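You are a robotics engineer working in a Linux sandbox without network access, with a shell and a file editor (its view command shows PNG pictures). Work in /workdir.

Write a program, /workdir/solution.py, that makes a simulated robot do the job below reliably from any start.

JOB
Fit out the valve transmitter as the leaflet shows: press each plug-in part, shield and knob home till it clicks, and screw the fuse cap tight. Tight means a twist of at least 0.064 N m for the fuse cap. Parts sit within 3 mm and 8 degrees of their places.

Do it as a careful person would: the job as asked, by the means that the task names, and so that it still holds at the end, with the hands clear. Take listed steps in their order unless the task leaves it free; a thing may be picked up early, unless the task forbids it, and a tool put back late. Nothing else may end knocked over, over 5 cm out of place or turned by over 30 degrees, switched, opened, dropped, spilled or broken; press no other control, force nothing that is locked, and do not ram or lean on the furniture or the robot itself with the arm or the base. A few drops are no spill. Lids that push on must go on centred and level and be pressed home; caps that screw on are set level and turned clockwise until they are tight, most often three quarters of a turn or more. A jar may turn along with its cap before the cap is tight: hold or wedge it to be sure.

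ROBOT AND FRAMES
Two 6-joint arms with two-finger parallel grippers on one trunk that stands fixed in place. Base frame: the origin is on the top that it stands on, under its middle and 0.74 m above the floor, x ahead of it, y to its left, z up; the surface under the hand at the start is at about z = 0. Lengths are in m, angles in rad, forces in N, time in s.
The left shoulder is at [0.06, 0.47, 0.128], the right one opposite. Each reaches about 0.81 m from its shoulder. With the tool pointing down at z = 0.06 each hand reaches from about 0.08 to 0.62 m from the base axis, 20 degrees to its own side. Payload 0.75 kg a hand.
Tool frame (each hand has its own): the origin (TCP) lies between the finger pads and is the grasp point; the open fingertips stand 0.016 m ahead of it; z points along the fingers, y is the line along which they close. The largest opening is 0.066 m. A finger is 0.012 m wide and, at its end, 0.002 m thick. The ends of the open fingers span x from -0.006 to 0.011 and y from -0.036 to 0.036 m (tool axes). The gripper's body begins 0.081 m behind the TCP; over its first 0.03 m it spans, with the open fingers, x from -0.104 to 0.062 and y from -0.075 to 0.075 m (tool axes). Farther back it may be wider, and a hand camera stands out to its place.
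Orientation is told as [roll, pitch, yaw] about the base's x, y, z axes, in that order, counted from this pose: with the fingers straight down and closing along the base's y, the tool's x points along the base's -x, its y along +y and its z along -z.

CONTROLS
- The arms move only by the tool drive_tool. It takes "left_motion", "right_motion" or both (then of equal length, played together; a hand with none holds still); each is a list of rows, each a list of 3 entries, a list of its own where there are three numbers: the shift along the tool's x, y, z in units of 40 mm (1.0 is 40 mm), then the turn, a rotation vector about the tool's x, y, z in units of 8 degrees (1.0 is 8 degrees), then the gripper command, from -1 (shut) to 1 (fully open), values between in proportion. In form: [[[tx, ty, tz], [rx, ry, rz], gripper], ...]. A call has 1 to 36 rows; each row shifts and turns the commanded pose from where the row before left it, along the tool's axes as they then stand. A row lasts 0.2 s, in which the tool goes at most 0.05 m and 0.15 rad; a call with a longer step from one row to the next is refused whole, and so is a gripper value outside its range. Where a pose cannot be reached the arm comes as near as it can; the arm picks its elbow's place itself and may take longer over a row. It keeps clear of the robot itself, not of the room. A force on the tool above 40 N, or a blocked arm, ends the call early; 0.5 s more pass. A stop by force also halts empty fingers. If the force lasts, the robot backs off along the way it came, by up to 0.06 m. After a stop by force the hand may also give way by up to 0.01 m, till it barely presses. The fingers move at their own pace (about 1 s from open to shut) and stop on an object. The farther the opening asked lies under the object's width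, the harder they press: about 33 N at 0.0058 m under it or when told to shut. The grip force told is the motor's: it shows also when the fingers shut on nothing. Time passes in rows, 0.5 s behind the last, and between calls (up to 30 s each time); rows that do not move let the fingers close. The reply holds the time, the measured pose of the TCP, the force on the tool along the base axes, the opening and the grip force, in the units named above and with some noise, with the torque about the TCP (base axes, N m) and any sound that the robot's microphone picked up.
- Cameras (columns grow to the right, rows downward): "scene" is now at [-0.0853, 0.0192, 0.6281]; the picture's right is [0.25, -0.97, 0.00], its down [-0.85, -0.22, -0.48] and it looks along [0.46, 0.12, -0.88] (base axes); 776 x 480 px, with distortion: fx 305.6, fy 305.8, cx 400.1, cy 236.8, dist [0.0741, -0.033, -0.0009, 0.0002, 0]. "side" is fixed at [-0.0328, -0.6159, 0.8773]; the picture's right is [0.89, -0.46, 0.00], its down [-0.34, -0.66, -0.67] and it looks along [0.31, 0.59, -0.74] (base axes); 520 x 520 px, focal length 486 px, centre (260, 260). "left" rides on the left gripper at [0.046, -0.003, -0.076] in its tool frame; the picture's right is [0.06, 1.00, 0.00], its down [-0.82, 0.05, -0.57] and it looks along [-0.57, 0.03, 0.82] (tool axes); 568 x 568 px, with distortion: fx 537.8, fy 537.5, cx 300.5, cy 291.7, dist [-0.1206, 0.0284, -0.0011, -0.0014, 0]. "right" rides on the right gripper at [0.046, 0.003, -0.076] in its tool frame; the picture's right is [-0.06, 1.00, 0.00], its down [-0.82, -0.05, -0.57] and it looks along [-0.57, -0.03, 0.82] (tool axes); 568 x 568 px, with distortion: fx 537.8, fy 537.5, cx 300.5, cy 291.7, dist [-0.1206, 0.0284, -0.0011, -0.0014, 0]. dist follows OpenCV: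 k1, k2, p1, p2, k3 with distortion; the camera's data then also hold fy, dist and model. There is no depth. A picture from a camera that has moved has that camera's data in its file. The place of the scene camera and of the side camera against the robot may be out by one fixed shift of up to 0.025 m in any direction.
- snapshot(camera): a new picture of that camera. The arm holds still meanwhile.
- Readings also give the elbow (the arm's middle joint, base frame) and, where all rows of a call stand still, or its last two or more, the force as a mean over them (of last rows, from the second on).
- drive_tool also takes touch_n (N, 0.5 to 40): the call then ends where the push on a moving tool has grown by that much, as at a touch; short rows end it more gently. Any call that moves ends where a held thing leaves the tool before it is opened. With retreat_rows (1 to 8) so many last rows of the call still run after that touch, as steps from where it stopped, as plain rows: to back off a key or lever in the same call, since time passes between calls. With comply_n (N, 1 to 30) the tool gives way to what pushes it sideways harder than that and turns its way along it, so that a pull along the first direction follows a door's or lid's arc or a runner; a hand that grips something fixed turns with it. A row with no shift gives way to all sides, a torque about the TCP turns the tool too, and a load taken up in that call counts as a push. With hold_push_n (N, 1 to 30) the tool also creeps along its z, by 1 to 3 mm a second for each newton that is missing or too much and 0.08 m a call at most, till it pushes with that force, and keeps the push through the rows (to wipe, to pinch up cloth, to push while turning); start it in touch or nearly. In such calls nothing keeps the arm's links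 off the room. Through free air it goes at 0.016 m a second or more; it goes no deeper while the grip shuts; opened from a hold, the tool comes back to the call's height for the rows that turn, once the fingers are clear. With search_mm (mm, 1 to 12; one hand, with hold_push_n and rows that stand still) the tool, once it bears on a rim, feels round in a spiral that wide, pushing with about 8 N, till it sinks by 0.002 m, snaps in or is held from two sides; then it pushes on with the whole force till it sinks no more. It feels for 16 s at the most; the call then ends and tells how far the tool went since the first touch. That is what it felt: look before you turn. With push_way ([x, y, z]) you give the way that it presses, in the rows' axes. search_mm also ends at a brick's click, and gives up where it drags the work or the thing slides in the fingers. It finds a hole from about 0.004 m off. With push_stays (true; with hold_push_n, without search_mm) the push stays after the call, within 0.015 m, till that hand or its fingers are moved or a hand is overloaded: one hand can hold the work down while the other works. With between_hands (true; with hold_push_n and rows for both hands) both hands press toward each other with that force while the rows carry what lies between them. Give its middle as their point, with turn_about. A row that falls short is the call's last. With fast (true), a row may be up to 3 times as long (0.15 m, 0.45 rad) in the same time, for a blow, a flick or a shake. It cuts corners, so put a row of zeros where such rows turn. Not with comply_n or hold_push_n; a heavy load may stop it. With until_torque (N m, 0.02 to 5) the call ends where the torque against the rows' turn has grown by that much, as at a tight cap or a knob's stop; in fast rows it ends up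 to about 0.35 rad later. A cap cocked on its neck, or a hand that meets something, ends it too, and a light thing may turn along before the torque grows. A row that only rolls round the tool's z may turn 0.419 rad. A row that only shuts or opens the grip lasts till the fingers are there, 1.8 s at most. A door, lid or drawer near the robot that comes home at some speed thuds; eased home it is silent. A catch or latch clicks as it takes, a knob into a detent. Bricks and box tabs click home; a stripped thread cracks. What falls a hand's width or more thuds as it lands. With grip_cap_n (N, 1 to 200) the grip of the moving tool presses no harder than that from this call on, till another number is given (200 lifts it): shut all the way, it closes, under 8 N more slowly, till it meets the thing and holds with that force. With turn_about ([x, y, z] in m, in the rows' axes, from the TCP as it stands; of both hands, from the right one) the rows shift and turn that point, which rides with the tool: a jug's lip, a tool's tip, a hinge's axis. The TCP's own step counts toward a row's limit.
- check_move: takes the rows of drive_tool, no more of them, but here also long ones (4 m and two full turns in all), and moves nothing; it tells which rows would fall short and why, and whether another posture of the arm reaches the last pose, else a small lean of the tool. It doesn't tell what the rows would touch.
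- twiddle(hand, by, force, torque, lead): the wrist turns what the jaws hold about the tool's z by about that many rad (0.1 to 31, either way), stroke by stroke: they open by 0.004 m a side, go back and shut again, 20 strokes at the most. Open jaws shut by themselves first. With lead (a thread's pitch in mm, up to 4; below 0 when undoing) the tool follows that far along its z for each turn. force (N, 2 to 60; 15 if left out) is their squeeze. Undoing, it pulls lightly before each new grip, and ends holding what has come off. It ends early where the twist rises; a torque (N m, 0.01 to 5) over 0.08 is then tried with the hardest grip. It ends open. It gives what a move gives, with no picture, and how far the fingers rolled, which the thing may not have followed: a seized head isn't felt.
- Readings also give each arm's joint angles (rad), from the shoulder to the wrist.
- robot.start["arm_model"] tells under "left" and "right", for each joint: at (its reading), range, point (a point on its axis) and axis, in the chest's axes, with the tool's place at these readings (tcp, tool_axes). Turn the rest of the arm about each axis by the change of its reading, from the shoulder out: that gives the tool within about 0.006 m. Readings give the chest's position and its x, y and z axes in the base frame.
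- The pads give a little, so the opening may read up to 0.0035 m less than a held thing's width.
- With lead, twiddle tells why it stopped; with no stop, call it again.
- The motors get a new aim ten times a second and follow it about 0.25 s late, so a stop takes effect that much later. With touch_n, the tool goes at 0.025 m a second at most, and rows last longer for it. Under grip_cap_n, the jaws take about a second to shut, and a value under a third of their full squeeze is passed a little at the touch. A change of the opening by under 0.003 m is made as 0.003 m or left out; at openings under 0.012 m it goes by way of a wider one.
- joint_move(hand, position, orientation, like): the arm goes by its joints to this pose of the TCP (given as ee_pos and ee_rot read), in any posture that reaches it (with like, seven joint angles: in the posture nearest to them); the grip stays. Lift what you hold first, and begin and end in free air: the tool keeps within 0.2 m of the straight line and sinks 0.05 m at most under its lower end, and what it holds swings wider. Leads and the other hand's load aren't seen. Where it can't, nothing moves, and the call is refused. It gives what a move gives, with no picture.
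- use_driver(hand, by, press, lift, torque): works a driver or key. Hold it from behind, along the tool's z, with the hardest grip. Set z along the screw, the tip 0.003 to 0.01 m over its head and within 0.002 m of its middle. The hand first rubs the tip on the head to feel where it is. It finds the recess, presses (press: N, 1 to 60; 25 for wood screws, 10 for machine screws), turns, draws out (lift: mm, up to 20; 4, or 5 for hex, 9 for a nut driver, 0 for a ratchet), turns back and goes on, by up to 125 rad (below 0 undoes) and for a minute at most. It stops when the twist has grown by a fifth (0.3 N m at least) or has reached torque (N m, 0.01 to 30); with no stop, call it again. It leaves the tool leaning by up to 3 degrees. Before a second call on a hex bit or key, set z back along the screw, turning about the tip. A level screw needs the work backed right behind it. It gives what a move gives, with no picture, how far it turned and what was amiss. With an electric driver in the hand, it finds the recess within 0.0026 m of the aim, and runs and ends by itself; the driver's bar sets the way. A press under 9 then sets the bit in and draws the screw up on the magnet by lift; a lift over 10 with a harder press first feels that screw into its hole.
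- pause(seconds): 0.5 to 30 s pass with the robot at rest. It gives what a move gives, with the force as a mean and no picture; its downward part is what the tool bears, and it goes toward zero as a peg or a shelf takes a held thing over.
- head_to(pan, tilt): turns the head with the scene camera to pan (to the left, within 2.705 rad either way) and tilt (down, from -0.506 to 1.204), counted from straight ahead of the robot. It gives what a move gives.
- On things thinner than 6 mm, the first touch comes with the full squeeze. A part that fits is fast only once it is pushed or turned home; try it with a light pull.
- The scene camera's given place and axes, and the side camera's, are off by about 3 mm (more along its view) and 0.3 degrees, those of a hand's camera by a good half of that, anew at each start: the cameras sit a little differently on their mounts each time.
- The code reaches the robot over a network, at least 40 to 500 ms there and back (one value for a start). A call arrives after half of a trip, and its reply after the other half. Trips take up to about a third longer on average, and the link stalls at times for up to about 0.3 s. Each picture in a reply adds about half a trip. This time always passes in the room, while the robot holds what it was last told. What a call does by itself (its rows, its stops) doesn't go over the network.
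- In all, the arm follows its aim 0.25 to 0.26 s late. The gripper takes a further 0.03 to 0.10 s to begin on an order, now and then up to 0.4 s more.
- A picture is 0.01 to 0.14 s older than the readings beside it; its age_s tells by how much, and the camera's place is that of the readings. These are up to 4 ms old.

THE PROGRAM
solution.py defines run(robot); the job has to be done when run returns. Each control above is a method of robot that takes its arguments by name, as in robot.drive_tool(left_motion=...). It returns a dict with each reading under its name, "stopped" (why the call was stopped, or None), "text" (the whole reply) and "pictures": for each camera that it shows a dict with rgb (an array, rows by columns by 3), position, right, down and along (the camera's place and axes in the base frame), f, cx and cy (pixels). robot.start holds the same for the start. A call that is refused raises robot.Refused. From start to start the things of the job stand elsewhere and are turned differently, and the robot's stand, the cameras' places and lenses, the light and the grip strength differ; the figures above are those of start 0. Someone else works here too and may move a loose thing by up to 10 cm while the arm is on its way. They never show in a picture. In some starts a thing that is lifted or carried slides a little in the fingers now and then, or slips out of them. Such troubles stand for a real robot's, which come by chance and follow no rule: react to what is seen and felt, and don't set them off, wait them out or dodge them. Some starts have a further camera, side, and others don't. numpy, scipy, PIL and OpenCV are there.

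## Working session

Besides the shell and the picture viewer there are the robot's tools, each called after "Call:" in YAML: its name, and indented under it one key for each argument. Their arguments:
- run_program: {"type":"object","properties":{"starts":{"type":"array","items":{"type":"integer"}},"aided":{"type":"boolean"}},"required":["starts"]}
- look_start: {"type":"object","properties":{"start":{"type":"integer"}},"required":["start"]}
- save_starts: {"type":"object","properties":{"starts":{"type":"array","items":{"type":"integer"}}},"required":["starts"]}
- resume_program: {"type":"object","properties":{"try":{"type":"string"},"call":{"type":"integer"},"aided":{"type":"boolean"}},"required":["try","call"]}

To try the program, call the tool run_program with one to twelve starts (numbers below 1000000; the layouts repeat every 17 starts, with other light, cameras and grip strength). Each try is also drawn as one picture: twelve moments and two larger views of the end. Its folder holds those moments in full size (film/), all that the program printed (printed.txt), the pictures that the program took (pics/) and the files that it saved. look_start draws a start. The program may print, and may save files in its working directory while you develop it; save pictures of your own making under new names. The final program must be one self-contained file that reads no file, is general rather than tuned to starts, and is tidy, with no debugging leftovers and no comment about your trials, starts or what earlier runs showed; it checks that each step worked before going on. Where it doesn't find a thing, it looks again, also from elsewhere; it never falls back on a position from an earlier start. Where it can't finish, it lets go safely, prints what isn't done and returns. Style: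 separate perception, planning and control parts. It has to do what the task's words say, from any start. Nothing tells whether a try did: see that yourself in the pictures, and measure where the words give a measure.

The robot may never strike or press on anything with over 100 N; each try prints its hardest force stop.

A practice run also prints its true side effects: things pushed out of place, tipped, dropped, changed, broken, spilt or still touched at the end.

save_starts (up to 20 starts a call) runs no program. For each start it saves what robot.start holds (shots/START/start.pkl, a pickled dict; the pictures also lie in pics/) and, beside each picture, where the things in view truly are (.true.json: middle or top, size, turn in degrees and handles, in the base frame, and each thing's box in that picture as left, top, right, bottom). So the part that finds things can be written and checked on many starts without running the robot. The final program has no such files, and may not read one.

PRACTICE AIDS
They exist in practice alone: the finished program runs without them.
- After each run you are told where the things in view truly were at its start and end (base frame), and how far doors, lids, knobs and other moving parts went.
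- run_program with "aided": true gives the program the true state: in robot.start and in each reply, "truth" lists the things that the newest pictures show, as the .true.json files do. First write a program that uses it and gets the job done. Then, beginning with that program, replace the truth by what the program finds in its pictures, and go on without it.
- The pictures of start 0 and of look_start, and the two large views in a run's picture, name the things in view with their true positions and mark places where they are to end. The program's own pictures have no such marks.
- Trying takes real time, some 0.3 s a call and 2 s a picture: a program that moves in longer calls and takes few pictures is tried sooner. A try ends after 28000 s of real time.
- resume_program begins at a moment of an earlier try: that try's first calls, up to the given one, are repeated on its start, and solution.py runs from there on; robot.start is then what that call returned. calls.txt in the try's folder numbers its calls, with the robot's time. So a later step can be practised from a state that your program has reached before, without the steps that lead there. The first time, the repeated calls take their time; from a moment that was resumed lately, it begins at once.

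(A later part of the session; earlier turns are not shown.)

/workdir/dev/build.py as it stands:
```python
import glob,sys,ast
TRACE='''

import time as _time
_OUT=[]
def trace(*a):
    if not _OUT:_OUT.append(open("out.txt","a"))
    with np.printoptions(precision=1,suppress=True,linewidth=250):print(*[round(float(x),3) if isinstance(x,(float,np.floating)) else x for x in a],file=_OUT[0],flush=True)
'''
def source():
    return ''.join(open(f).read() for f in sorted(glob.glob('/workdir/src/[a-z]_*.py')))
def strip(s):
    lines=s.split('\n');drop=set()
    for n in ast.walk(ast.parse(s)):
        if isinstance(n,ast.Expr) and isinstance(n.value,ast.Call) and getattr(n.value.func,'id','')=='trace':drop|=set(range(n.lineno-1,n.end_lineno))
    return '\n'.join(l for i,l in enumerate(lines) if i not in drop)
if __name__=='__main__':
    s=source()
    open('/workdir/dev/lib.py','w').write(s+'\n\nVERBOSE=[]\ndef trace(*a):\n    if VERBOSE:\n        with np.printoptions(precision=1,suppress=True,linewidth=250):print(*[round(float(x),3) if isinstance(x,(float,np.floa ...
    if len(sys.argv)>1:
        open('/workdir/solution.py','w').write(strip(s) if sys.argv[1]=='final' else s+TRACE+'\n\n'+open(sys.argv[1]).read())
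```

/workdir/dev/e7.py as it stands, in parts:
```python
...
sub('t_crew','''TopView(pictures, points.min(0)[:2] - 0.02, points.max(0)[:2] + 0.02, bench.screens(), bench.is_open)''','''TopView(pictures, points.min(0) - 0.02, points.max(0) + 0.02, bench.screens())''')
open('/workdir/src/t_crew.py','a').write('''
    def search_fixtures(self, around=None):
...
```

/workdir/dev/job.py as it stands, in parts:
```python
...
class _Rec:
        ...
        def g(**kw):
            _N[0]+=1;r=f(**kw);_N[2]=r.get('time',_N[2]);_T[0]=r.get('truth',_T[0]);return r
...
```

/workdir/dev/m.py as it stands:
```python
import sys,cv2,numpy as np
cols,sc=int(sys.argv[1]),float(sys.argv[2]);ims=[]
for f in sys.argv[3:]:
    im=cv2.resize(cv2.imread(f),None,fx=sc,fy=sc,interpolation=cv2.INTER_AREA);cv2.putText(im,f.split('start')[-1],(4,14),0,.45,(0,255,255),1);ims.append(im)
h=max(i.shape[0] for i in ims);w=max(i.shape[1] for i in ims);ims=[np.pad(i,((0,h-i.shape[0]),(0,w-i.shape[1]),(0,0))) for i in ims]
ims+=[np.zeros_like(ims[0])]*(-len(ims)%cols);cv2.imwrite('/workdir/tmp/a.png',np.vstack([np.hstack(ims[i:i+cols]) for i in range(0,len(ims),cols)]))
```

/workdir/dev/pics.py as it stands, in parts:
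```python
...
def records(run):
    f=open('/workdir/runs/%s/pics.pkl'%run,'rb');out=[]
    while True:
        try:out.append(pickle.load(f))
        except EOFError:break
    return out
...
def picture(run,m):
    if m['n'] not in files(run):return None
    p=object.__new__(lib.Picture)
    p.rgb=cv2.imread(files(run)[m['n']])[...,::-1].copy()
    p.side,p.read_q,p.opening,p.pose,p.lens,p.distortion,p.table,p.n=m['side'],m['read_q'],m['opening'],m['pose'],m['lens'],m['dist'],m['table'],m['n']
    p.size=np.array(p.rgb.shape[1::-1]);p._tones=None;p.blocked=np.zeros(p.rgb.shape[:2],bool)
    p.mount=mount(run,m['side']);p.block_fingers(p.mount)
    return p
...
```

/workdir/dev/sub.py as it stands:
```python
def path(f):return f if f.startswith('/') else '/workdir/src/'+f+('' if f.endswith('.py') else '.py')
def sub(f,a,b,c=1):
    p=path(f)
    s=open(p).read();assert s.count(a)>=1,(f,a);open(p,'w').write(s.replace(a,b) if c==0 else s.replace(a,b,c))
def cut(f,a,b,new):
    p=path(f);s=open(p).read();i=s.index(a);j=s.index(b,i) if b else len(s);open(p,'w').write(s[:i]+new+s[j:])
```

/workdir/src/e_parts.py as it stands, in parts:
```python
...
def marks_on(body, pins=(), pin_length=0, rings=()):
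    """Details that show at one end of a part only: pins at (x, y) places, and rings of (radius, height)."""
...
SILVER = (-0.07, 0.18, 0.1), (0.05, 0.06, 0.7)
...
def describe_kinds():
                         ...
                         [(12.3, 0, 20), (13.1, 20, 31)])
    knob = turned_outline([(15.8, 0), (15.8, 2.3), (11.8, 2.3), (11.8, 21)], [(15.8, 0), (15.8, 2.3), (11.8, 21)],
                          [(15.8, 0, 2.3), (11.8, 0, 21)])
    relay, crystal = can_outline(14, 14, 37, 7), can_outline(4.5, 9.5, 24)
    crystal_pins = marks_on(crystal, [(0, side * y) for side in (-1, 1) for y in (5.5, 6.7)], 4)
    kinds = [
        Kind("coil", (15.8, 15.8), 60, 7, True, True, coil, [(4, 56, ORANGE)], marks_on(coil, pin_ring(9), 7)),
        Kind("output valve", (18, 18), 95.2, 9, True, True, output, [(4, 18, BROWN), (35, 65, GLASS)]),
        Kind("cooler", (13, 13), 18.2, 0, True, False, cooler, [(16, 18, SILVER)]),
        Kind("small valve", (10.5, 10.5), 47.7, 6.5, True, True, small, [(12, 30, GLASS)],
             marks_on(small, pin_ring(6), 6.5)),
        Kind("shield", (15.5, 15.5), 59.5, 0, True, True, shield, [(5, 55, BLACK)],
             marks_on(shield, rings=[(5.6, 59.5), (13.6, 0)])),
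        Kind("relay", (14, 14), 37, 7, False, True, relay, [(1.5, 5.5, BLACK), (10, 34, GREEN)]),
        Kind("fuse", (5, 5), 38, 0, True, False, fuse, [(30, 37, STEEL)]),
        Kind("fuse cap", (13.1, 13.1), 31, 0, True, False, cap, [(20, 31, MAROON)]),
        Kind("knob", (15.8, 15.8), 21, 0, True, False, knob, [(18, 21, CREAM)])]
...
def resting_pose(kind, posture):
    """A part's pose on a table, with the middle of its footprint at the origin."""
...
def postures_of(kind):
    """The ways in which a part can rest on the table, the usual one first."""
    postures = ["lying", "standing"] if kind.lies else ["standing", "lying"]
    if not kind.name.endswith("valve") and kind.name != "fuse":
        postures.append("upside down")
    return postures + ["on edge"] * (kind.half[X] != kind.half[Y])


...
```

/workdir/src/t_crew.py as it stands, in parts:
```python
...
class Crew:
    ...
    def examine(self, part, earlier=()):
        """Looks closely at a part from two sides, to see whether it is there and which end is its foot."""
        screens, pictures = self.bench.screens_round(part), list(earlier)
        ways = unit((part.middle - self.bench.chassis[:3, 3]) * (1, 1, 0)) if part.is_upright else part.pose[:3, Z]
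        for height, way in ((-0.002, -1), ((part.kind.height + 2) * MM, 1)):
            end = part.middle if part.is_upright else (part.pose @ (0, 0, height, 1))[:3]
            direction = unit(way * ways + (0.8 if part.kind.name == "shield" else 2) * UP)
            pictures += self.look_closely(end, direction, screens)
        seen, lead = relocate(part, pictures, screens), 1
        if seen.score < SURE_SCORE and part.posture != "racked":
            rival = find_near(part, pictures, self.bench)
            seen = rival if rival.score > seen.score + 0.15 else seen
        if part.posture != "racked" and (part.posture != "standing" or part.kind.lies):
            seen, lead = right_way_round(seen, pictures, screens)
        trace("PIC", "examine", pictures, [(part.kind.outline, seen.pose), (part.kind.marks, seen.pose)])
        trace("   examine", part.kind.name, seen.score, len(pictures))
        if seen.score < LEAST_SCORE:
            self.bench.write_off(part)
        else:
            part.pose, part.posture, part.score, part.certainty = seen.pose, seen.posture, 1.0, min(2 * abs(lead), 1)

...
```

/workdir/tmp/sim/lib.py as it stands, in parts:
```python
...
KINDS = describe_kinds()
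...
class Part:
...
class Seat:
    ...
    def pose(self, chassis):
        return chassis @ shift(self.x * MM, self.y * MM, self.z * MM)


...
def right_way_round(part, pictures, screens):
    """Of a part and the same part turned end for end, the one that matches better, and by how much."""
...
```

```bash
cd /workdir && cat src/i_detect.py
```

```text
# ======================================================================
# Perception: measuring a part
# ======================================================================

VIEW_SLACK = np.array([0.0004] * 3 + [0.002] * 3)
LEAST_EVIDENCE = 0.3
# How far a part may be from where it was last seen: shifts and turns in the base frame.
ON_TABLE = (0.003, 0.003, 0.0008, 0.008, 0.008, 0.04)
IN_RACK = (0.002, 0.002, 0.0008, 0.1, 0.1, 0.06)
ASKEW = (0.003, 0.003, 0.003, 0.12, 0.12, 0.12)
# How well the kinds with faint edges match as a rule.
USUAL_MATCH = {"coil": 0.56, "output valve": 0.54, "cooler": 0.56, "small valve": 0.44, "fuse": 0.45}


def pose_prior(kind, pose, frame, spread):
    """What is known of a part's pose, in its own frame, if it may be off by a spread in another frame."""
    carry = adjoint(inverse(frame) @ pose)
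    return carry.T @ np.diag(np.asarray(spread, float) ** -2) @ carry + np.diag([0] * 5 + [1e8 * kind.is_round])


def resting_prior(part):
    spread = ASKEW if part.posture == "racked" else (0.004, 0.004, 0.0008, 0.008, 0.008, 0.1)
    return pose_prior(part.kind, part.pose, shift(*part.middle), spread)


def fit_views(pictures, outline, guess, prior, widths, screens=(), slack=VIEW_SLACK):
    """Fits one pose to several pictures, each of which may be a little off; gives it and how each picture sees it."""
    own_prior = np.diag(slack ** -2)
    pose, errors = guess, np.zeros((len(pictures), 6))

    def as_seen():
        return [p.pose @ from_vector(error) @ inverse(p.pose) @ pose for p, error in zip(pictures, errors)]

    for width in widths:
        views = []
        for index, (picture, seen) in enumerate(zip(pictures, as_seen())):
            match = EdgeMatch(picture, outline, seen, width * picture.sharpness(seen), screens)
            if match.count >= 8:
                views.append((index, match, adjoint(inverse(seen) @ picture.pose)))
        drift, change, steps = to_vector(inverse(guess) @ pose), np.zeros(6), np.zeros_like(errors)
        for _ in range(3):
            matrix, vector, solvers = prior.copy(), -prior @ drift, []
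            for index, match, carry in views:
                information, pull, _ = match.equations(change + carry @ steps[index])
                own = np.linalg.inv(carry.T @ information @ carry + own_prior)
                own_pull, link = carry.T @ pull - own_prior @ errors[index], information @ carry
                matrix += information - link @ own @ link.T
                vector += pull - link @ own @ own_pull
                solvers.append((index, own, own_pull, link))
            change = np.linalg.solve(matrix, vector)
            for index, own, own_pull, link in solvers:
                steps[index] = own @ (own_pull - link.T @ change)
        pose, errors = pose @ from_vector(change), errors + steps
    return pose, as_seen()


def edge_evidence(picture, outline, pose, screens=()):
    """For each edge point in sight, how clearly the picture has a like edge there, from 0 to 1; and its direction."""
    _, pixels, tangents = edge_samples(picture, outline, pose, screens)
    if not len(pixels):
        return np.zeros(0), np.zeros(0, int)
    normals = np.c_[-tangents[:, 1], tangents[:, 0]]
    grid = np.stack(np.meshgrid(np.arange(-2, 3), (-1.5, 0, 1.5)), -1).reshape(-1, 2)
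    patches = sample_image(picture.tones, pixels[:, None] + grid[:, :1] * normals[:, None] + grid[:, 1:] * tangents[:, None])
    patches = patches.reshape(-1, 3, 5, 3)
    across = np.linalg.norm((patches[:, :, 2:] - patches[:, :, :-2]).mean(1), axis=2).max(1) / 2
    along = np.linalg.norm((patches[:, 2, 1:4] - patches[:, 0, 1:4]).mean(1), axis=1) / 3
    edge = np.maximum(across - 2 * along - 0.4, 0)
    return edge / (edge + 2.5), direction_bins(tangents)


def mean_evidence(picture, outline, pose, screens=()):
    return np.r_[edge_evidence(picture, outline, pose, screens)[0], np.zeros(15)].mean()


def colour_features(rgb):
    red, green, blue = np.moveaxis(np.log(rgb.astype(np.float32) + 4), -1, 0)
    return np.stack([red - green, blue - green, (red + green + blue) / 3], -1)


def colour_match(features, colour):
    features = np.maximum(features, np.float32((-9, -9, BLACK[0][2] - 0.2)))
    return np.exp(-0.25 * (((features - np.float32(colour[0])) / np.float32(colour[1])) ** 2).sum(-1))


def seen_colours(picture, kind, pose, screens):
    """The colour, against the table's, of each coloured stretch of a part; nan where it is out of sight."""
    eye = (inverse(pose) @ picture.pose[:, 3])[:3]
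    colours = np.full((len(kind.colours), 3), np.nan)
    for row, (bottom, top, _) in zip(colours, kind.colours):
        grid = np.meshgrid(*[np.linspace(-0.45, 0.45, 3) * half for half in kind.half], np.linspace(bottom, top, 4))
        points = np.stack(grid, -1).reshape(-1, 3) * MM
        if abs(pose[Z, Z]) < 0.7:
            points[:, :2] += 0.6 * unit(eye[:2]) * kind.half * MM
        world = move_points(pose, points)
        pixels = picture.project(world)
        shows = picture.shows(pixels) & ~screened(world, picture.pose[:3, 3], screens)
        if shows.mean() > 0.6:
            row[:] = np.median(colour_features(sample_image(picture.rgb, pixels[None, shows])[0]), 0) - picture.table
    return colours


def best_pictures(pictures, point, screens, count):
    """The pictures that show a point best."""
    showing = [p for p in pictures if p.shows(p.project(point), 25) and (inverse(p.pose) @ np.r_[point, 1])[Z] > 0.03
               and not screened(point[None], p.pose[:3, 3], screens)[0]]
    return sorted(showing, key=lambda p: np.linalg.norm(p.pose[:3, 3] - point))[:count]


def outline_match(kind, pictures, poses, screens):
    """How well a part's edges are borne out, with those of every direction in every picture having their say."""
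    found = [edge_evidence(picture, kind.outline, pose, screens) for picture, pose in zip(pictures, poses)]
    groups = [evidence[ways // 2 == way] for evidence, ways in found for way in range(4) if (ways // 2 == way).sum() >= 3]
    if not groups:
        return 0.0
    counts = np.array([len(group) for group in groups])
    level = np.exp(np.average(np.log([group.mean() + 0.03 for group in groups]), weights=np.sqrt(counts)))
    return level * counts.sum() / (counts.sum() + 30)


def likeness(kind, pictures, poses, screens):
    """How well a part matches the pictures, each with its own pose of the part; about 1 for a part in plain view."""
    colours = [seen_colours(picture, kind, pose, screens) for picture, pose in zip(pictures, poses)]
    matches = []
    for index, (_, _, colour) in enumerate(kind.colours):
        found = [row[index] for row in colours if not np.isnan(row[index, 0])]
        matches.append(colour_match(np.median(found, 0), colour) if found else 0.4)
    return float(outline_match(kind, pictures, poses, screens) * np.mean(matches) ** 0.5 / USUAL_MATCH.get(kind.name, 0.62))


def appraise(part, pictures, screens, widths=(2.5, 1.6, 1)):
    """Refines the pose of a part on the table, and scores how well it matches."""
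    pictures = best_pictures(pictures, part.middle, screens, 5)
    part.pose, seen = fit_views(pictures, part.kind.outline, part.pose, resting_prior(part), widths, screens)
    part.score = likeness(part.kind, pictures, seen, screens)
    return part


def slid_to(part, pose):
    """Where a part comes by sliding and turning on the table, as near to a pose as that goes."""
    middle = shift(*part.middle)
    change = to_vector(inverse(middle) @ pose @ inverse(part.pose) @ middle)
    return middle @ shift(*change[:2]) @ spin(Z, change[5]) @ inverse(middle) @ part.pose


def slid_guesses(picture, part, screens, reach=0.012, count=3):
    """The likeliest poses of a part that may have slid and turned on the table."""
    maps, middle = edge_maps(picture, 3), shift(*part.middle)
    steps = np.arange(-reach, reach + 1e-6, 0.001)
    slides = np.stack(np.meshgrid(steps, steps, 0), -1).reshape(-1, 3)
    guesses = []
    for turn in [0] if part.kind.is_round and part.is_upright else np.arange(-32, 33, 4) * DEG:
        guess = middle @ spin(Z, turn) @ inverse(middle) @ part.pose
        points, _, tangents = edge_samples(picture, part.kind.outline, guess, screens)
        pixels = picture.project(move_points(guess, points) + slides[:, None])
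        cells = (np.clip(pixels, 0, picture.size - 3) / 3).astype(int)
        found = np.where(picture.shows(pixels), maps[direction_bins(tangents), cells[..., 1], cells[..., 0]], 0.15)
        scores = found.sum(1) / (len(points) + 20)
        guesses.append((scores.max(), shift(*slides[scores.argmax()]) @ guess))
    return [guess for _, guess in sorted(guesses, key=lambda pair: -pair[0])[:count]]


def track(picture, part, screens):
    """Measures a part near where it is expected, unless it has clearly slid; gives its pose and edge evidence."""
    kind, middle, results = part.kind, shift(*part.middle), []
    for index, guess in enumerate([part.pose] + slid_guesses(picture, part, screens)):
        prior = pose_prior(kind, guess, middle, IN_RACK if part.posture == "racked" else ON_TABLE)
        widths = (2, 1.4, 1) if index else (4, 3, 2, 1.4, 1)
        seen = fit_views([picture], kind.outline, guess, prior, widths, screens)[1][0]
        evidence = mean_evidence(picture, kind.outline, seen, screens)
        results.append((evidence - 0.06 * bool(index), seen, evidence))
    trace("   track", np.array([r[2] for r in results]) * 100, [to_vector(inverse(middle) @ r[1] @ inverse(part.pose) @ middle)[[0, 1, 5]] * (1e3, 1e3, 57) for r in results])
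    return max(results, key=lambda result: result[0])[1:]


def relocate(part, pictures, screens):
    """A part as it best matches close pictures, in which it may be some way from where it was thought to be."""
    guesses = [part.pose] + [slid_to(part, track(picture, part, screens)[0]) for picture in pictures]
    return max((appraise(replace(part, pose=guess), pictures, screens) for guess in guesses), key=lambda seen: seen.score)


# ======================================================================
# Perception: finding parts on the table
# ======================================================================

CELL = 0.0015
LEAST_SCORE, SURE_SCORE = 0.45, 0.72
LEVELS = np.array([0, 5, 10, 15, 20, 30, 38]) * MM


class TopView:
    """Edges and colours of many pictures, laid together on level planes over a patch of the table or of a fixture."""

    def __init__(self, pictures, low, high, screens, floor=0.0):
        self.x, self.y = np.meshgrid(*[np.arange(a, b, CELL) for a, b in zip(low[:2], high[:2])])
        self.floor, self.edges, self.colours = floor, [], []
        for height in floor + LEVELS:
            edges, colours = np.zeros((8,) + self.x.shape, np.float32), np.zeros(self.x.shape + (3,), np.float32)
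            weights = np.full(self.x.shape, 1e-3, np.float32)
            for picture in pictures:
                window, pixels, weight = self.coverage(picture, height, screens)
                if window is not None:
                    edges[(slice(None),) + window] += weight * oriented_edges(sample_image(picture.tones, pixels))
                    features = colour_features(sample_image(picture.rgb, pixels)) - picture.table
                    colours[window] += weight[..., None] * features
                    weights[window] += weight
            self.edges.append((255 * edges / (weights + 0.25)).round().astype(np.uint8))
            self.colours.append(colours / weights[..., None])

    def points(self, height):
        return np.stack(np.broadcast_arrays(self.x, self.y, height), -1)

    def coverage(self, picture, height, screens):
        """The cells that a picture shows at a height: their window, their pixels and how well they are seen."""
        coarse, eye = np.stack(np.broadcast_arrays(self.x[::4, ::4], self.y[::4, ::4], height), -1), picture.pose[:3, 3]
        steep = unit(eye - coarse)[..., Z]
        shows = picture.shows(picture.project(coarse)) & (steep > 0.6) & ((coarse - eye) @ picture.pose[:3, Z] > 0.03)
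        shows[shows] = ~screened(coarse[shows], eye, screens)
        if not shows.any():
            return None, None, None
        rows, columns = np.nonzero(shows)
        window = np.s_[4 * rows.min():4 * rows.max() + 1, 4 * columns.min():4 * columns.max() + 1]
        pixels = picture.project(np.stack(np.broadcast_arrays(self.x[window], self.y[window], height), -1))
        weight = np.kron(shows * steep ** 4, np.ones((4, 4)))[window] * picture.shows(pixels)
        return window, pixels, cv2.erode(weight.astype(np.float32), np.ones((3, 3)))

    def summed(self, maps, offsets):
        """For each cell, the mean of what the maps hold at the offsets from it."""
        total = np.zeros(self.x.shape, np.float32)
        rows, columns = total.shape
        for image, (dx, dy) in zip(maps, np.round(offsets / CELL).astype(int)):
            total[max(-dy, 0):rows - max(dy, 0), max(-dx, 0):columns - max(dx, 0)] += \
                image[max(dy, 0):rows + min(dy, 0), max(dx, 0):columns + min(dx, 0)]
        return total / len(offsets)

    def scores(self, kind, pose, tints):
        """How much each cell looks like the middle of a part in this pose."""
        points, directions = kind.outline.seen_from((inverse(pose) @ (0, 0, 5, 1))[:3])
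        points, directions = move_points(pose, points), directions @ pose[:3, :3].T
        kept = np.flatnonzero(np.abs(directions[:, Z]) < 0.8)
        kept = kept[::max(len(kept) // 45, 1)]
        levels, ways = np.abs(points[kept, Z:] - LEVELS).argmin(1), direction_bins(directions[kept, :2])
        edge = self.summed([self.edges[level][way] for level, way in zip(levels, ways)], points[kept, :2]) / 255
        spots = [(tint, (pose @ (0, 0, z * MM, 1))[:2]) for tint, (bottom, top, _) in zip(tints, kind.colours)
                 for z in np.linspace(bottom, top, 3)]
        tint = self.summed([image for image, _ in spots], np.array([offset for _, offset in spots]))
        return edge * np.sqrt(tint + 0.05)

    def candidates(self, kind, posture, rest, is_open, count):
        """The likeliest of the open cells for a part that rests in a given pose, turned any way about the upright."""
        upright = abs(rest[Z, Z])
        top = (rest @ (0, 0, kind.height / 2 * MM, 1))[Z] + upright * kind.height / 2 * MM
        level = np.abs(top + (np.abs(rest[Z, :2]) @ np.subtract(kind.half, 2)) * MM - LEVELS).argmin()
        tints = [cv2.blur(colour_match(self.colours[level], colour), (3, 3)) for _, _, colour in kind.colours]
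        turns = [0.0] if upright > 0.99 and kind.is_round else np.arange(0, 360, 6 if kind.height > 55 else 10) * DEG
        best, best_turn = np.zeros(self.x.shape, np.float32), np.zeros(self.x.shape)
        for turn in turns:
            scores = self.scores(kind, spin(Z, turn) @ rest, tints) * is_open
            best_turn[scores > best] = turn
            best = np.maximum(best, scores)
        found = []
        for _ in range(count):
            cell = np.unravel_index(best.argmax(), best.shape)
            pose = shift(self.x[cell], self.y[cell], self.floor) @ spin(Z, best_turn[cell]) @ rest
            found.append(Part(kind, pose, posture, float(best[cell])))
            best[np.hypot(self.x - self.x[cell], self.y - self.y[cell]) < 0.012] = 0
        return found

    def clear_of(self, parts):
        """Which cells are not taken up by any of the parts."""
        clear = np.ones(self.x.shape, bool)
        for part in parts:
            clear &= part.solids()[0].distance(self.points(part.middle[Z])) > 0.003
        return clear


def marks_evidence(pictures, kind, pose, screens):
    """The summed evidence for a part's one-ended details, and the number of points that it rests on."""
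    prior = pose_prior(kind, pose, pose, [0.001] * 3 + [0.01] * 3)
    seen = fit_views(pictures, kind.outline, pose, prior, (1.2, 0.8), screens)[1]
    evidence = np.concatenate([edge_evidence(p, kind.marks, view, screens)[0] for p, view in zip(pictures, seen)])
    return evidence.sum(), len(evidence)


def way_round_merit(part, pictures, screens):
    """A part's score, raised by the one-ended details that are seen and lowered by those that should be but are not."""
    near = best_pictures(pictures, part.middle, screens, 5)
    if part.kind.marks is None or not near:
        return part.score / 2 - 0.1 * (part.posture == "upside down")
    total, count = marks_evidence(near, part.kind, part.pose, screens)
    return part.score / 2 + (total - 0.14 * count) / (count + 10)


def turned_round(part):
    """The part end for end, about the middle of its body and, if it lies, about that of its whole length."""
    kind, upright = part.kind, part.is_upright
    posture = {"standing": "upside down", "upside down": "standing"}.get(part.posture, part.posture)
    turn = spin(X if upright else int(np.abs(part.pose[Z, :2]).argmax()), np.pi)
    return [Part(kind, part.pose @ shift(z=length * MM) @ turn, posture)
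            for length in {kind.height, kind.height - kind.pins * (not upright)}]


def right_way_round(part, pictures, screens):
    """Of a part and the same part turned end for end, the one that matches better, and by how much."""
    given = appraise(Part(part.kind, part.pose, part.posture), pictures, screens)
    turned = max((appraise(other, pictures, screens) for other in turned_round(part)), key=lambda other: other.score)
    lead = way_round_merit(given, pictures, screens) - way_round_merit(turned, pictures, screens)
    trace("   way round", part.kind.name, lead, given.score, turned.score)
    return given if lead > 0 else turned, lead


def find_parts(view, pictures, bench, any_posture):
    """Looks for the parts that are lacking on the bench, the biggest first."""
    found, known, lacking, screens = [], bench.parts, bench.lacking(), bench.screens()
    is_open = bench.is_open(view.points(0.005)) & view.clear_of(known)
    for kind in sorted((KINDS[name] for name in lacking), key=lambda k: -k.bulk):
        postures = postures_of(kind) if any_posture else postures_of(kind)[:1]
        count = lacking[kind.name] + (6 if kind.bulk < 1500 else 2)
        candidates = [appraise(candidate, pictures, screens) for posture in postures
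                      for candidate in view.candidates(kind, posture, resting_pose(kind, posture), is_open, count)]
        chosen = []
        for part in sorted(candidates, key=lambda candidate: 0.1 * (candidate.posture != postures[0]) - candidate.score):
            clashes = any(part.overlaps(other) for other in known + found + chosen) or bench.is_phantom(part)
            if part.score > LEAST_SCORE and not clashes and len(chosen) < lacking[kind.name]:
                if part.posture != "standing" or kind.lies:
                    part, lead = right_way_round(part, pictures, screens)
                    part.certainty = min(abs(lead), 0.9) * (kind.name != "shield")
                chosen.append(part)
        is_open &= view.clear_of(chosen)
        found += chosen
    return found


def find_near(part, pictures, bench):
    """The best match for a part in close pictures, anywhere on the table near where it was thought to be."""
    kind, view = part.kind, TopView(pictures, part.middle - 0.07, part.middle + 0.07, bench.screens())
    is_open = bench.is_open(view.points(0.005)) & view.clear_of(other for other in bench.parts if other is not part)
    return max((appraise(candidate, pictures, bench.screens_round(part)) for posture in postures_of(kind)
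                for candidate in view.candidates(kind, posture, resting_pose(kind, posture), is_open, 2)), key=lambda seen: seen.score)


def find_askew(kind, view, pictures, bench):
    """The best match for a part that has come to lie on a fixture, where it may lean any way; None if there is none."""
    screens, solids, candidates = bench.screens_round(None), bench.solids(), []
    rolls = [0] if kind.half[X] == kind.half[Y] else [0, np.pi / 2]
    for height in np.arange(4, 30, 5) * MM:
        points = view.points(view.floor + height)
        is_open = np.all([solid.distance(points) > 0.6 * min(kind.half) * MM for solid in solids], axis=0)
        for tilt, roll in itertools.product(np.arange(0, 181, 15) * DEG, rolls):
            rest = shift(z=height) @ spin(Y, tilt) @ spin(Z, roll) @ shift(z=-kind.height / 2 * MM)
            candidates += view.candidates(kind, "racked", rest, is_open, 2) if is_open.any() else []
    candidates = sorted(candidates, key=lambda candidate: -candidate.score)[:60]
    seen = [appraise(candidate, pictures, screens, (3.5, 2.5, 1.6, 1)) for candidate in candidates]
    seen = [part for part in seen if not bench.is_phantom(part) and not any(part.overlaps(other) for other in bench.parts)]
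    best = max(seen, key=lambda part: part.score, default=None)
    trace("   askew", kind.name, sorted(round(part.score, 2) for part in seen)[-5:])
    return right_way_round(best, pictures, screens)[0] if best and best.score > LEAST_SCORE else None
```

```bash
cd /workdir && sed -n 60,98p src/e_parts.py; awk '/^STEP 3/,/^STEP 4/' runs/042_start103/out.txt | grep -v "settle\|travel" | sed 's/  */ /g' | cut -c1-130 | head -14;  awk '/^STEP 4/,/^STEP 5/' runs/042_start112/out.txt | grep -v "settle\|travel" | sed 's/  */ /g' | cut -c1-130 | head -14; ls runs/042_start103/o02[4-8]*examine* runs/042_start112/o02[6-7]*
```

```text
    colours: list       # (from height, to height, colour)
    marks: Outline = None

    @property
    def bulk(self):
        return self.height * self.half[X] * self.half[Y]


# Colours as the logarithm of red to green, blue to green and brightness, against the table's; then the leeway of each.
ORANGE = (0.51, -0.41, -0.43), (0.14, 0.17, 0.4)
BROWN = (0.19, 0.02, -0.9), (0.1, 0.1, 0.35)
GLASS = (-0.09, 0.17, -0.42), (0.05, 0.06, 0.25)
SILVER = (-0.07, 0.18, 0.1), (0.05, 0.06, 0.7)
BLACK = (-0.06, 0.15, -1.0), (0.08, 0.09, 0.4)
GREEN = (-0.74, -0.32, -0.5), (0.35, 0.2, 0.35)
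STEEL = (-0.06, 0.17, 0.1), (0.06, 0.08, 0.7)
MAROON = (0.76, 0.14, -0.42), (0.3, 0.1, 0.45)
CREAM = (-0.02, 0.02, 0.41), (0.05, 0.07, 0.35)
CRYSTAL_COLOURS = {"red": ((0.87, 0.12, -0.43), (0.35, 0.1, 0.45)), "yellow": ((0.1, -0.95, 0), (0.08, 0.45, 0.45)),
                   "blue": ((-0.41, 0.8, -0.3), (0.25, 0.3, 0.45))}


def describe_kinds():
    coil = turned_outline([(15, 1.6), (15, 21), (15.7, 21), (15.7, 55), (15, 55), (15, 58.4)],
                          [(13.4, 0), (15, 1.6), (15, 58.4), (13.4, 60)], [(13.4, 0, 60), (15, 1.6, 58.4)])
    output = valve_outline([(16.4, 1.5), (16.4, 21.2), (15.7, 21.2), (18, 27.5), (18, 74), (12.9, 82.8), (6.3, 85.2),
                            (4.4, 85.2), (4.4, 95)], [(14.9, 0), (16.4, 1.5), (16.4, 21.2), (3.9, 95.2), (15.5, 31.6),
                                                      (15.5, 68.7)],
                           [(14.9, 0, 2), (16.4, 1.5, 21.2), (3.9, 85, 95.2)], (11.1, 31.6, 68.7))
    small = valve_outline([(10.5, 1.2), (10.5, 37.5), (5.4, 44.4), (2.1, 47.7)], [(9.3, 0), (9.1, 8.2), (9.1, 33.3)],
                          [(9.3, 0, 3)], (6.7, 8.2, 33.3))
    shield = turned_outline([(15.5, 0), (15.5, 59.5)], [(15.5, 0), (15.5, 59.5)], [(15.5, 0, 59.5)])
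    cooler = turned_outline([(13, 1), (13, 18.2)], [(13, 0), (13, 1.8), (13, 16.4), (13, 18.2), (8, 18.2)], [(13, 0, 18.2)])
    fuse = turned_outline([(5, 1), (5, 37)], [(4.3, 38), (5, 28.4), (5, 9.6), (5, 1)], [(5, 1, 37), (4.3, 0, 38)])
    cap = turned_outline([(12.3, 0), (12.3, 20), (13.1, 20), (13.1, 31)], [(12.3, 0), (13.1, 31)],
                         [(12.3, 0, 20), (13.1, 20, 31)])
    knob = turned_outline([(15.8, 0), (15.8, 2.3), (11.8, 2.3), (11.8, 21)], [(15.8, 0), (15.8, 2.3), (11.8, 21)],
                          [(15.8, 0, 2.3), (11.8, 0, 21)])
    relay, crystal = can_outline(14, 14, 37, 7), can_outline(4.5, 9.5, 24)
STEP 3 cooler #248 clicks 0
MOVE #248 t=605.7 cooler standing [292. 443.2 9.2] left tau 35 [ 5. 0. 20.5] -> fitted [398.4 -56.3 144.5] cost 11.501 41.8 41.8 c
 track [4.3 8.9] [array([-0.5, -1.6, 0. ]), array([ 2.4, 12.4, 0. ])]
 before grasp 0.043 0.022 [-1.3 -1.1 -0. 0. 0.3 0. ]
 track [4.3 8.9] [array([-0.5, -1.6, 0. ]), array([ 2.4, 12.4, 0. ])]
 track [2.9 4.7] [array([ 2.9, 4.7, -0. ]), array([11.3, -3.8, -0. ])]
 track [0.4 0.1] [array([-0., 0., -0.]), array([ -8., -10., -0.])]
 examine cooler 0.578 3
MOVE #255 t=624.9 cooler standing [149. 92.6 9.8] left tau -35 [-1. 0. 23.] -> fitted [398.4 -56.3 144.5] cost 11.999 41.8 41.8 cp
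 track [61.2 61.4] [array([-0.9, -0.6, -0. ]), array([-1. , -0.7, -0. ])]
 before grasp 0.612 0.878 [ 1.1 -0.2 -0.2 1.1 -0.6 -0. ]
 TRUE pre #257 [ 6.9 -1. -0.6] (0, -124.0) 0.283
 shut 24.7 25.8 [ 0.1 -0.3 0.9] [ 0.1 -0.1 0.9]
 in hand 0.624 [ 0.1 0.1 0.6 2.5 -0.3 0. ]
STEP 4 cooler #266 clicks 0
MOVE #266 t=744.4 cooler standing [146. 367.4 9. ] left tau 30 [ 4. 0. 20.5] -> fitted [401.3 10.2 144.5] cost 11.752 41.8 41.8 cp
 track [26.5 26.4] [array([-0.1, -0.6, -0. ]), array([-0.1, -0.7, -0. ])]
 before grasp 0.265 0.363 [ 0.4 -0.5 0.1 0. 0. -0. ]
 TRUE pre #270 [ 6.1 -0.8 -0.1] (0, -40.0) 0.225
 track [26.5 26.4] [array([-0.1, -0.6, -0. ]), array([-0.1, -0.7, -0. ])]
 track [41.5 41.5] [array([-0.8, 0.3, 0. ]), array([-0.8, 0.3, -0. ])]
 track [44.9 44.9] [array([-0.2, -0.6, 0. ]), array([-0.2, -0.6, 0. ])]
 examine cooler 0.809 3
MOVE #274 t=770.1 cooler upside down [145.7 367. 9.4] left tau -140 [-8. 0. 0.5] -> lying [475.5 400.9 13. ] cost 23.92 41.8 41.8 
 track [34.8 34.6] [array([-0. , -0.4, -0. ]), array([-0. , -0.4, -0. ])]
 before grasp 0.348 0.516 [-0.3 -0.2 0.1 -0.1 2. -0. ]
 TRUE pre #276 [ 6.3 -0.6 -0.3] (0, -40.0) 179.673
 shut 24.4 25.8 [-0.7 -0. -0.2] [-0.7 -0. -0.3]
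runs/042_start103/o0251_examine.jpg
runs/042_start103/o0253_examine.jpg
runs/042_start103/o0255_examine.jpg
runs/042_start112/o0266_seated.jpg
runs/042_start112/o0270_examine.jpg
runs/042_start112/o0270_pre.jpg
runs/042_start112/o0272_examine.jpg
runs/042_start112/o0274_examine.jpg
runs/042_start112/o0276_pre.jpg
```

```bash
cd /workdir && python - <<'E'
import cv2,numpy as np,sys
sys.path.insert(0,'dev')
import pics,inspect
print(inspect.getsource(pics)[:1500])
E
python dev/m.py 4 0.6 runs/042_start103/o025[35]_examine.jpg runs/042_start103/o0283_pre.jpg runs/042_start103/o0319_held.jpg runs/042_start112/o027[024]_examine.jpg runs/042_start112/o0276_pre.jpg
```

```text
import pickle,glob,sys,json,numpy as np,cv2
sys.path.insert(0,'/workdir/dev')
import lib
def records(run):
    f=open('/workdir/runs/%s/pics.pkl'%run,'rb');out=[]
    while True:
        try:out.append(pickle.load(f))
        except EOFError:break
    return out
_F={}
def files(run):
    if run not in _F:
        d='/workdir/runs/%s/'%run
        calls=[int(l.split()[0]) for l in open(d+'calls.txt') if 'snapshot' in l]
        F=sorted((f for f in glob.glob(d+'pics/*.png') if '/000_' not in f),key=lambda f:int(f.split('/')[-1].split('_')[0]))
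        _F[run]=dict(zip(calls,F))
    return _F[run]
def picture(run,m):
    if m['n'] not in files(run):return None
    p=object.__new__(lib.Picture)
    p.rgb=cv2.imread(files(run)[m['n']])[...,::-1].copy()
    p.side,p.read_q,p.opening,p.pose,p.lens,p.distortion,p.table,p.n=m['side'],m['read_q'],m['opening'],m['pose'],m['lens'],m['dist'],m['table'],m['n']
    p.size=np.array(p.rgb.shape[1::-1]);p._tones=None;p.blocked=np.zeros(p.rgb.shape[:2],bool)
    p.mount=mount(run,m['side']);p.block_fingers(p.mount)
    return p
_M={}
def state(run):
    if run not in _M:
        d=pickle.load(open(sorted(glob.glob('/workdir/runs/%s/state*.pkl'%run))[0],'rb'))
        c=lib.Calibration(d['mounts'],d['first']);c.adopt(d['numbers']);_M[run]=(c,d)
    return _M[run]
def mount(run,side):return state(run)[0].mounts[side]
def sheet(ims,cols,path='/workdir/tmp/a.png'):
    h=max(i.shape[0] for i in ims);w=max(i.shape[1] for i in ims);rows=-(-len(ims)/
```

View /workdir/tmp/a.png

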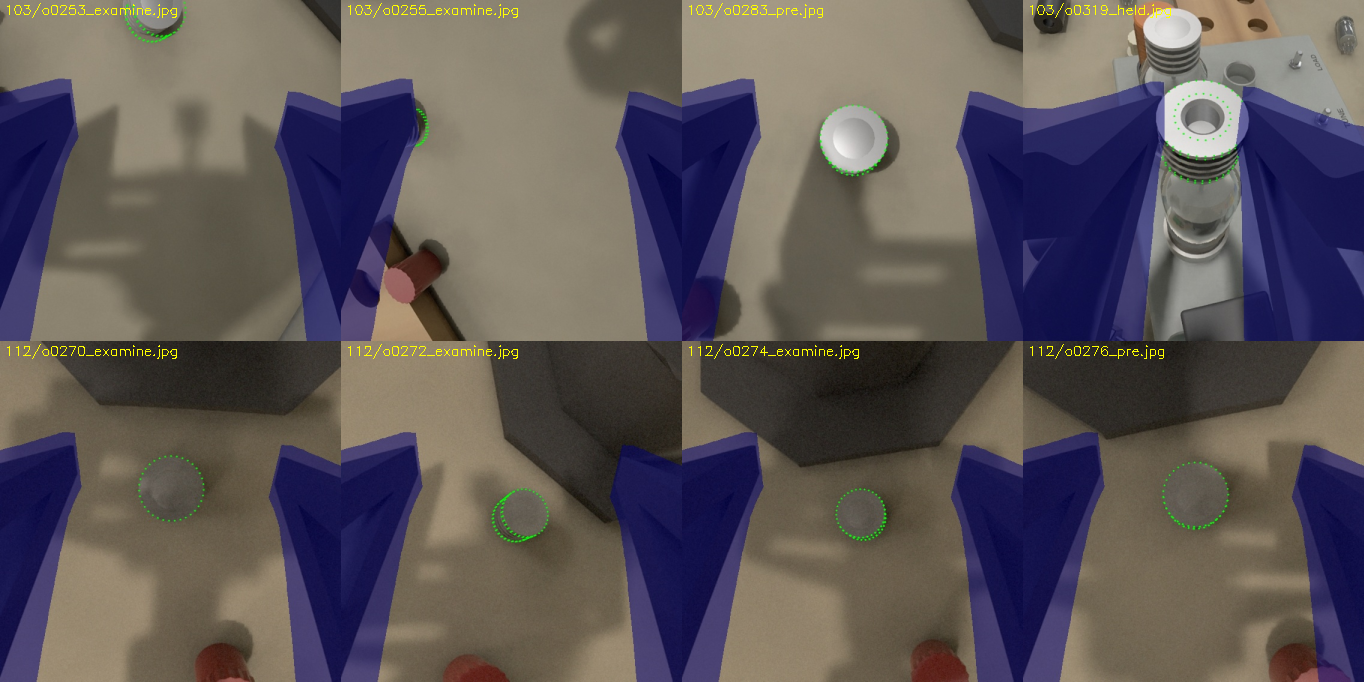

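```bash
cd /workdir && sed -n 1,50p src/e_parts.py; cat tmp/sim.txt | cut -c1-250
```

```text
# ======================================================================
# The parts, in mm: the origin at the middle of the foot, z up the part
# ======================================================================

def turned_outline(profile, circles, cores):
    """A round part from its profile of (radius, height) pairs, its circular edges and its opaque lengths."""
    outline = Outline()
    for lower, upper in zip(profile, profile[1:]):
        if upper[1] - lower[1] > 1.8:
            outline.flank(0, 0, lower, upper, int(np.hypot(*np.subtract(upper, lower)) / 2.2) + 1)
    for radius, height in circles:
        outline.circle(0, 0, height, radius, int(2.4 * radius) + 4)
    for radius, bottom, top in cores:
        outline.tube(0, 0, bottom, top, 0, radius)
    return outline


def valve_outline(profile, circles, cores, plate):
    radius, bottom, top = plate
    outline = turned_outline(profile, circles, cores + [plate])
    outline.flank(0, 0, (radius, bottom + 2), (radius, top - 2), int((top - bottom) / 4))
    return outline


def can_outline(half_x, half_y, height, seam=None):
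    outline = Outline()
    outline.block((-half_x, -half_y, 0), (half_x, half_y, height), 1.5, 1.8)
    if seam:
        outline.rectangle(0, 0, seam, half_x, half_y, 3)
    return outline


def marks_on(body, pins=(), pin_length=0, rings=()):
    """Details that show at one end of a part only: pins at (x, y) places, and rings of (radius, height)."""
    outline = Outline()
    outline.tubes, outline.boxes = body.tubes, body.boxes
    for x, y in pins:
        outline.line((x, y, -0.8), (x, y, -pin_length), 4)
    for radius, height in rings:
        outline.circle(0, 0, height, radius, 20)
    return outline


def pin_ring(radius):
    return [(radius * np.cos(angle), radius * np.sin(angle)) for angle in np.arange(16) * np.pi / 8]


@dataclass
```

```bash
cd /workdir && cat > tmp/e.py <<'E'
import sys;sys.path.insert(0,'dev')
from sub import *
sub('e_parts.py',"(13, 18.2), (8, 18.2)], [(13, 0, 18.2)])","(13, 18.2)], [(13, 0, 18.2)])")
sub('e_parts.py',"cooler, [(16, 18, SILVER)]),","cooler, [(16, 18, SILVER)], marks_on(cooler, rings=[(6, 0)])),")
sub('t_crew.py','''        if part.posture != "racked" and (part.posture != "standing" or part.kind.lies):''','''        if seen.posture != "racked" and (seen.posture != "standing" or part.kind.lies or part.certainty == 0):''')
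sub('i_detect.py','''def find_parts(view''','''def plausibility(part):
    return part.score - 0.1 * (part.posture != postures_of(part.kind)[0])


def find_parts(view''')
sub('i_detect.py',"sorted(candidates, key=lambda candidate: 0.1 * (candidate.posture != postures[0]) - candidate.score):","sorted(candidates, key=plausibility, reverse=True):")
sub('i_detect.py',"resting_pose(kind, posture), is_open, 2)), key=lambda seen: seen.score)","resting_pose(kind, posture), is_open, 2)), key=plausibility)")
E
python tmp/e.py; grep -n "certainty" src/*.py | cut -c1-170
```

```text
src/e_parts.py:164:    certainty: float = 1.0  # how well its foot is known from its top
src/i_detect.py:333:                    part.certainty = min(abs(lead), 0.9) * (kind.name != "shield")
src/t_crew.py:157:        if seen.posture != "racked" and (seen.posture != "standing" or part.kind.lies or part.certainty == 0):
src/t_crew.py:164:            part.pose, part.posture, part.score, part.certainty = seen.pose, seen.posture, 1.0, min(2 * abs(lead), 1)
src/t_crew.py:220:                    part.certainty = 0
src/u_handle.py:128:        if is_clear and part.posture == "lying" and part.certainty < 1:
src/u_handle.py:268:        self.part.certainty = 0
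src/u_handle.py:349:            self.part.certainty = 0
src/w_job.py:46:                if part.kind.name == name and part.certainty < 0.2 and part.posture != "racked":
```

```bash
cd /workdir && export OMP_NUM_THREADS=1 OPENBLAS_NUM_THREADS=1 && python dev/build.py dev/job.py && cd dev && cat > t73.py <<'E'
import pics,lib,glob,itertools,numpy as np
from lib import *
lib.trace=lambda *a:None
for run in ['042_start103','042_start112','042_start105','042_start107','039_start56','039_start34','041_start37']:
    R=[r for r in pics.records(run) if r[3]=='cooler' and r[1] in('examine','pre')]
    for key,G in itertools.groupby(R,lambda r:(r[1],tuple(r[2][0].round(5).ravel()))):
        G=list(G);pose=G[0][2][0];P=[pics.picture(run,g[0]) for g in G]
        post='standing' if pose[2,2]>.7 else 'upside down' if pose[2,2]<-.7 else 'lying'
        part=Part(KINDS['cooler'],pose,post);seen,lead=right_way_round(part,P,())
        T=G[-1][4];T=T['things'] if isinstance(T,dict) else T
        t=min([t for t in T if 'cooler' in t['name']],key=lambda t:np.linalg.norm(t['centre']-part.middle),default=None)
        print(run,key[0],[g[0]['n'] for g in G],post,'lead %.2f'%lead,'score %.2f'%seen.score,t and (t.get('tilt'),round(np.linalg.norm(t['centre']-part.middle)*1e3)))
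E
python t73.py; cat ../tmp/sim.txt | cut -c1-250
```

```text
042_start103 pre [251] standing lead 0.08 score 0.02 (0, 86)
042_start103 examine [251, 253, 255] upside down lead -0.10 score 0.00 (0, 8)
042_start103 pre [257] standing lead 0.24 score 0.92 (0, 7)
042_start103 pre [283] upside down lead -0.06 score 1.13 (0, 7)
042_start103 pre [307] lying lead -0.42 score 0.92 (90, 6)
042_start103 examine [376, 378] lying lead -0.21 score 0.53 (90, 6)
042_start103 pre [380] lying lead 0.00 score 0.43 (90, 7)
042_start103 examine [455, 457] lying lead 0.35 score 0.76 (90, 6)
042_start103 pre [460] lying lead 0.05 score 0.63 (90, 6)
042_start112 pre [244] standing lead 0.19 score 0.74 (0, 3)
042_start112 pre [270] standing lead 0.06 score 0.39 (0, 6)
042_start112 examine [270, 272, 274] upside down lead -0.05 score 0.76 (0, 6)
042_start112 pre [276] upside down lead -0.07 score 0.52 (0, 6)
042_start112 pre [301] lying lead -0.30 score 0.73 (90, 8)
042_start112 examine [373, 375] lying lead 0.50 score 0.81 (90, 8)
042_start112 pre [377] lying lead -0.51 score 0.58 (90, 8)
042_start105 pre [274] standing lead 0.20 score 0.65 (0, 2)
042_start105 pre [308] standing lead 0.09 score 0.02 (0, 58)
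042_start105 examine [308, 310, 312] upside down lead -0.06 score 1.12 (0, 3)
042_start105 pre [314] upside down lead -0.35 score 0.72 (0, 4)
042_start105 examine [314, 316, 318] standing lead 0.02 score 0.82 (0, 3)
042_start105 examine [320, 322] standing lead 0.07 score 1.10 (0, 3)
042_start105 pre [324] standing lead 0.07 score 1.00 (0, 3)
042_start107 pre [230] standing lead 0.07 score 0.82 (0, 3)
042_start107 examine [265, 267] standing lead 0.10 score 0.18 (0, 2)Traceback (most recent call last):
  File "/workdir/dev/t73.py", line 9, in <module>
    part=Part(KINDS['cooler'],pose,post);seen,lead=right_way_round(part,P,())
                                                   ~~~~~~~~~~~~~~~^^^^^^^^^^^
  File "/workdir/dev/lib.py", line 1329, in right_way_round
    given = appraise(Part(part.kind, part.pose, part.posture), pictures, screens)
  File "/workdir/dev/lib.py", line 1157, in appraise
    pictures = best_pictures(pictures, part.middle, screens, 5)
  File "/workdir/dev/lib.py", line 1129, in best_pictures
    showing = [p for p in pictures if p.shows(p.project(point), 25) and (inverse(p.pose) @ np.r_[point, 1])[Z] > 0.03
                                      ^^^^^^^
AttributeError: 'NoneType' object has no attribute 'shows'
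```

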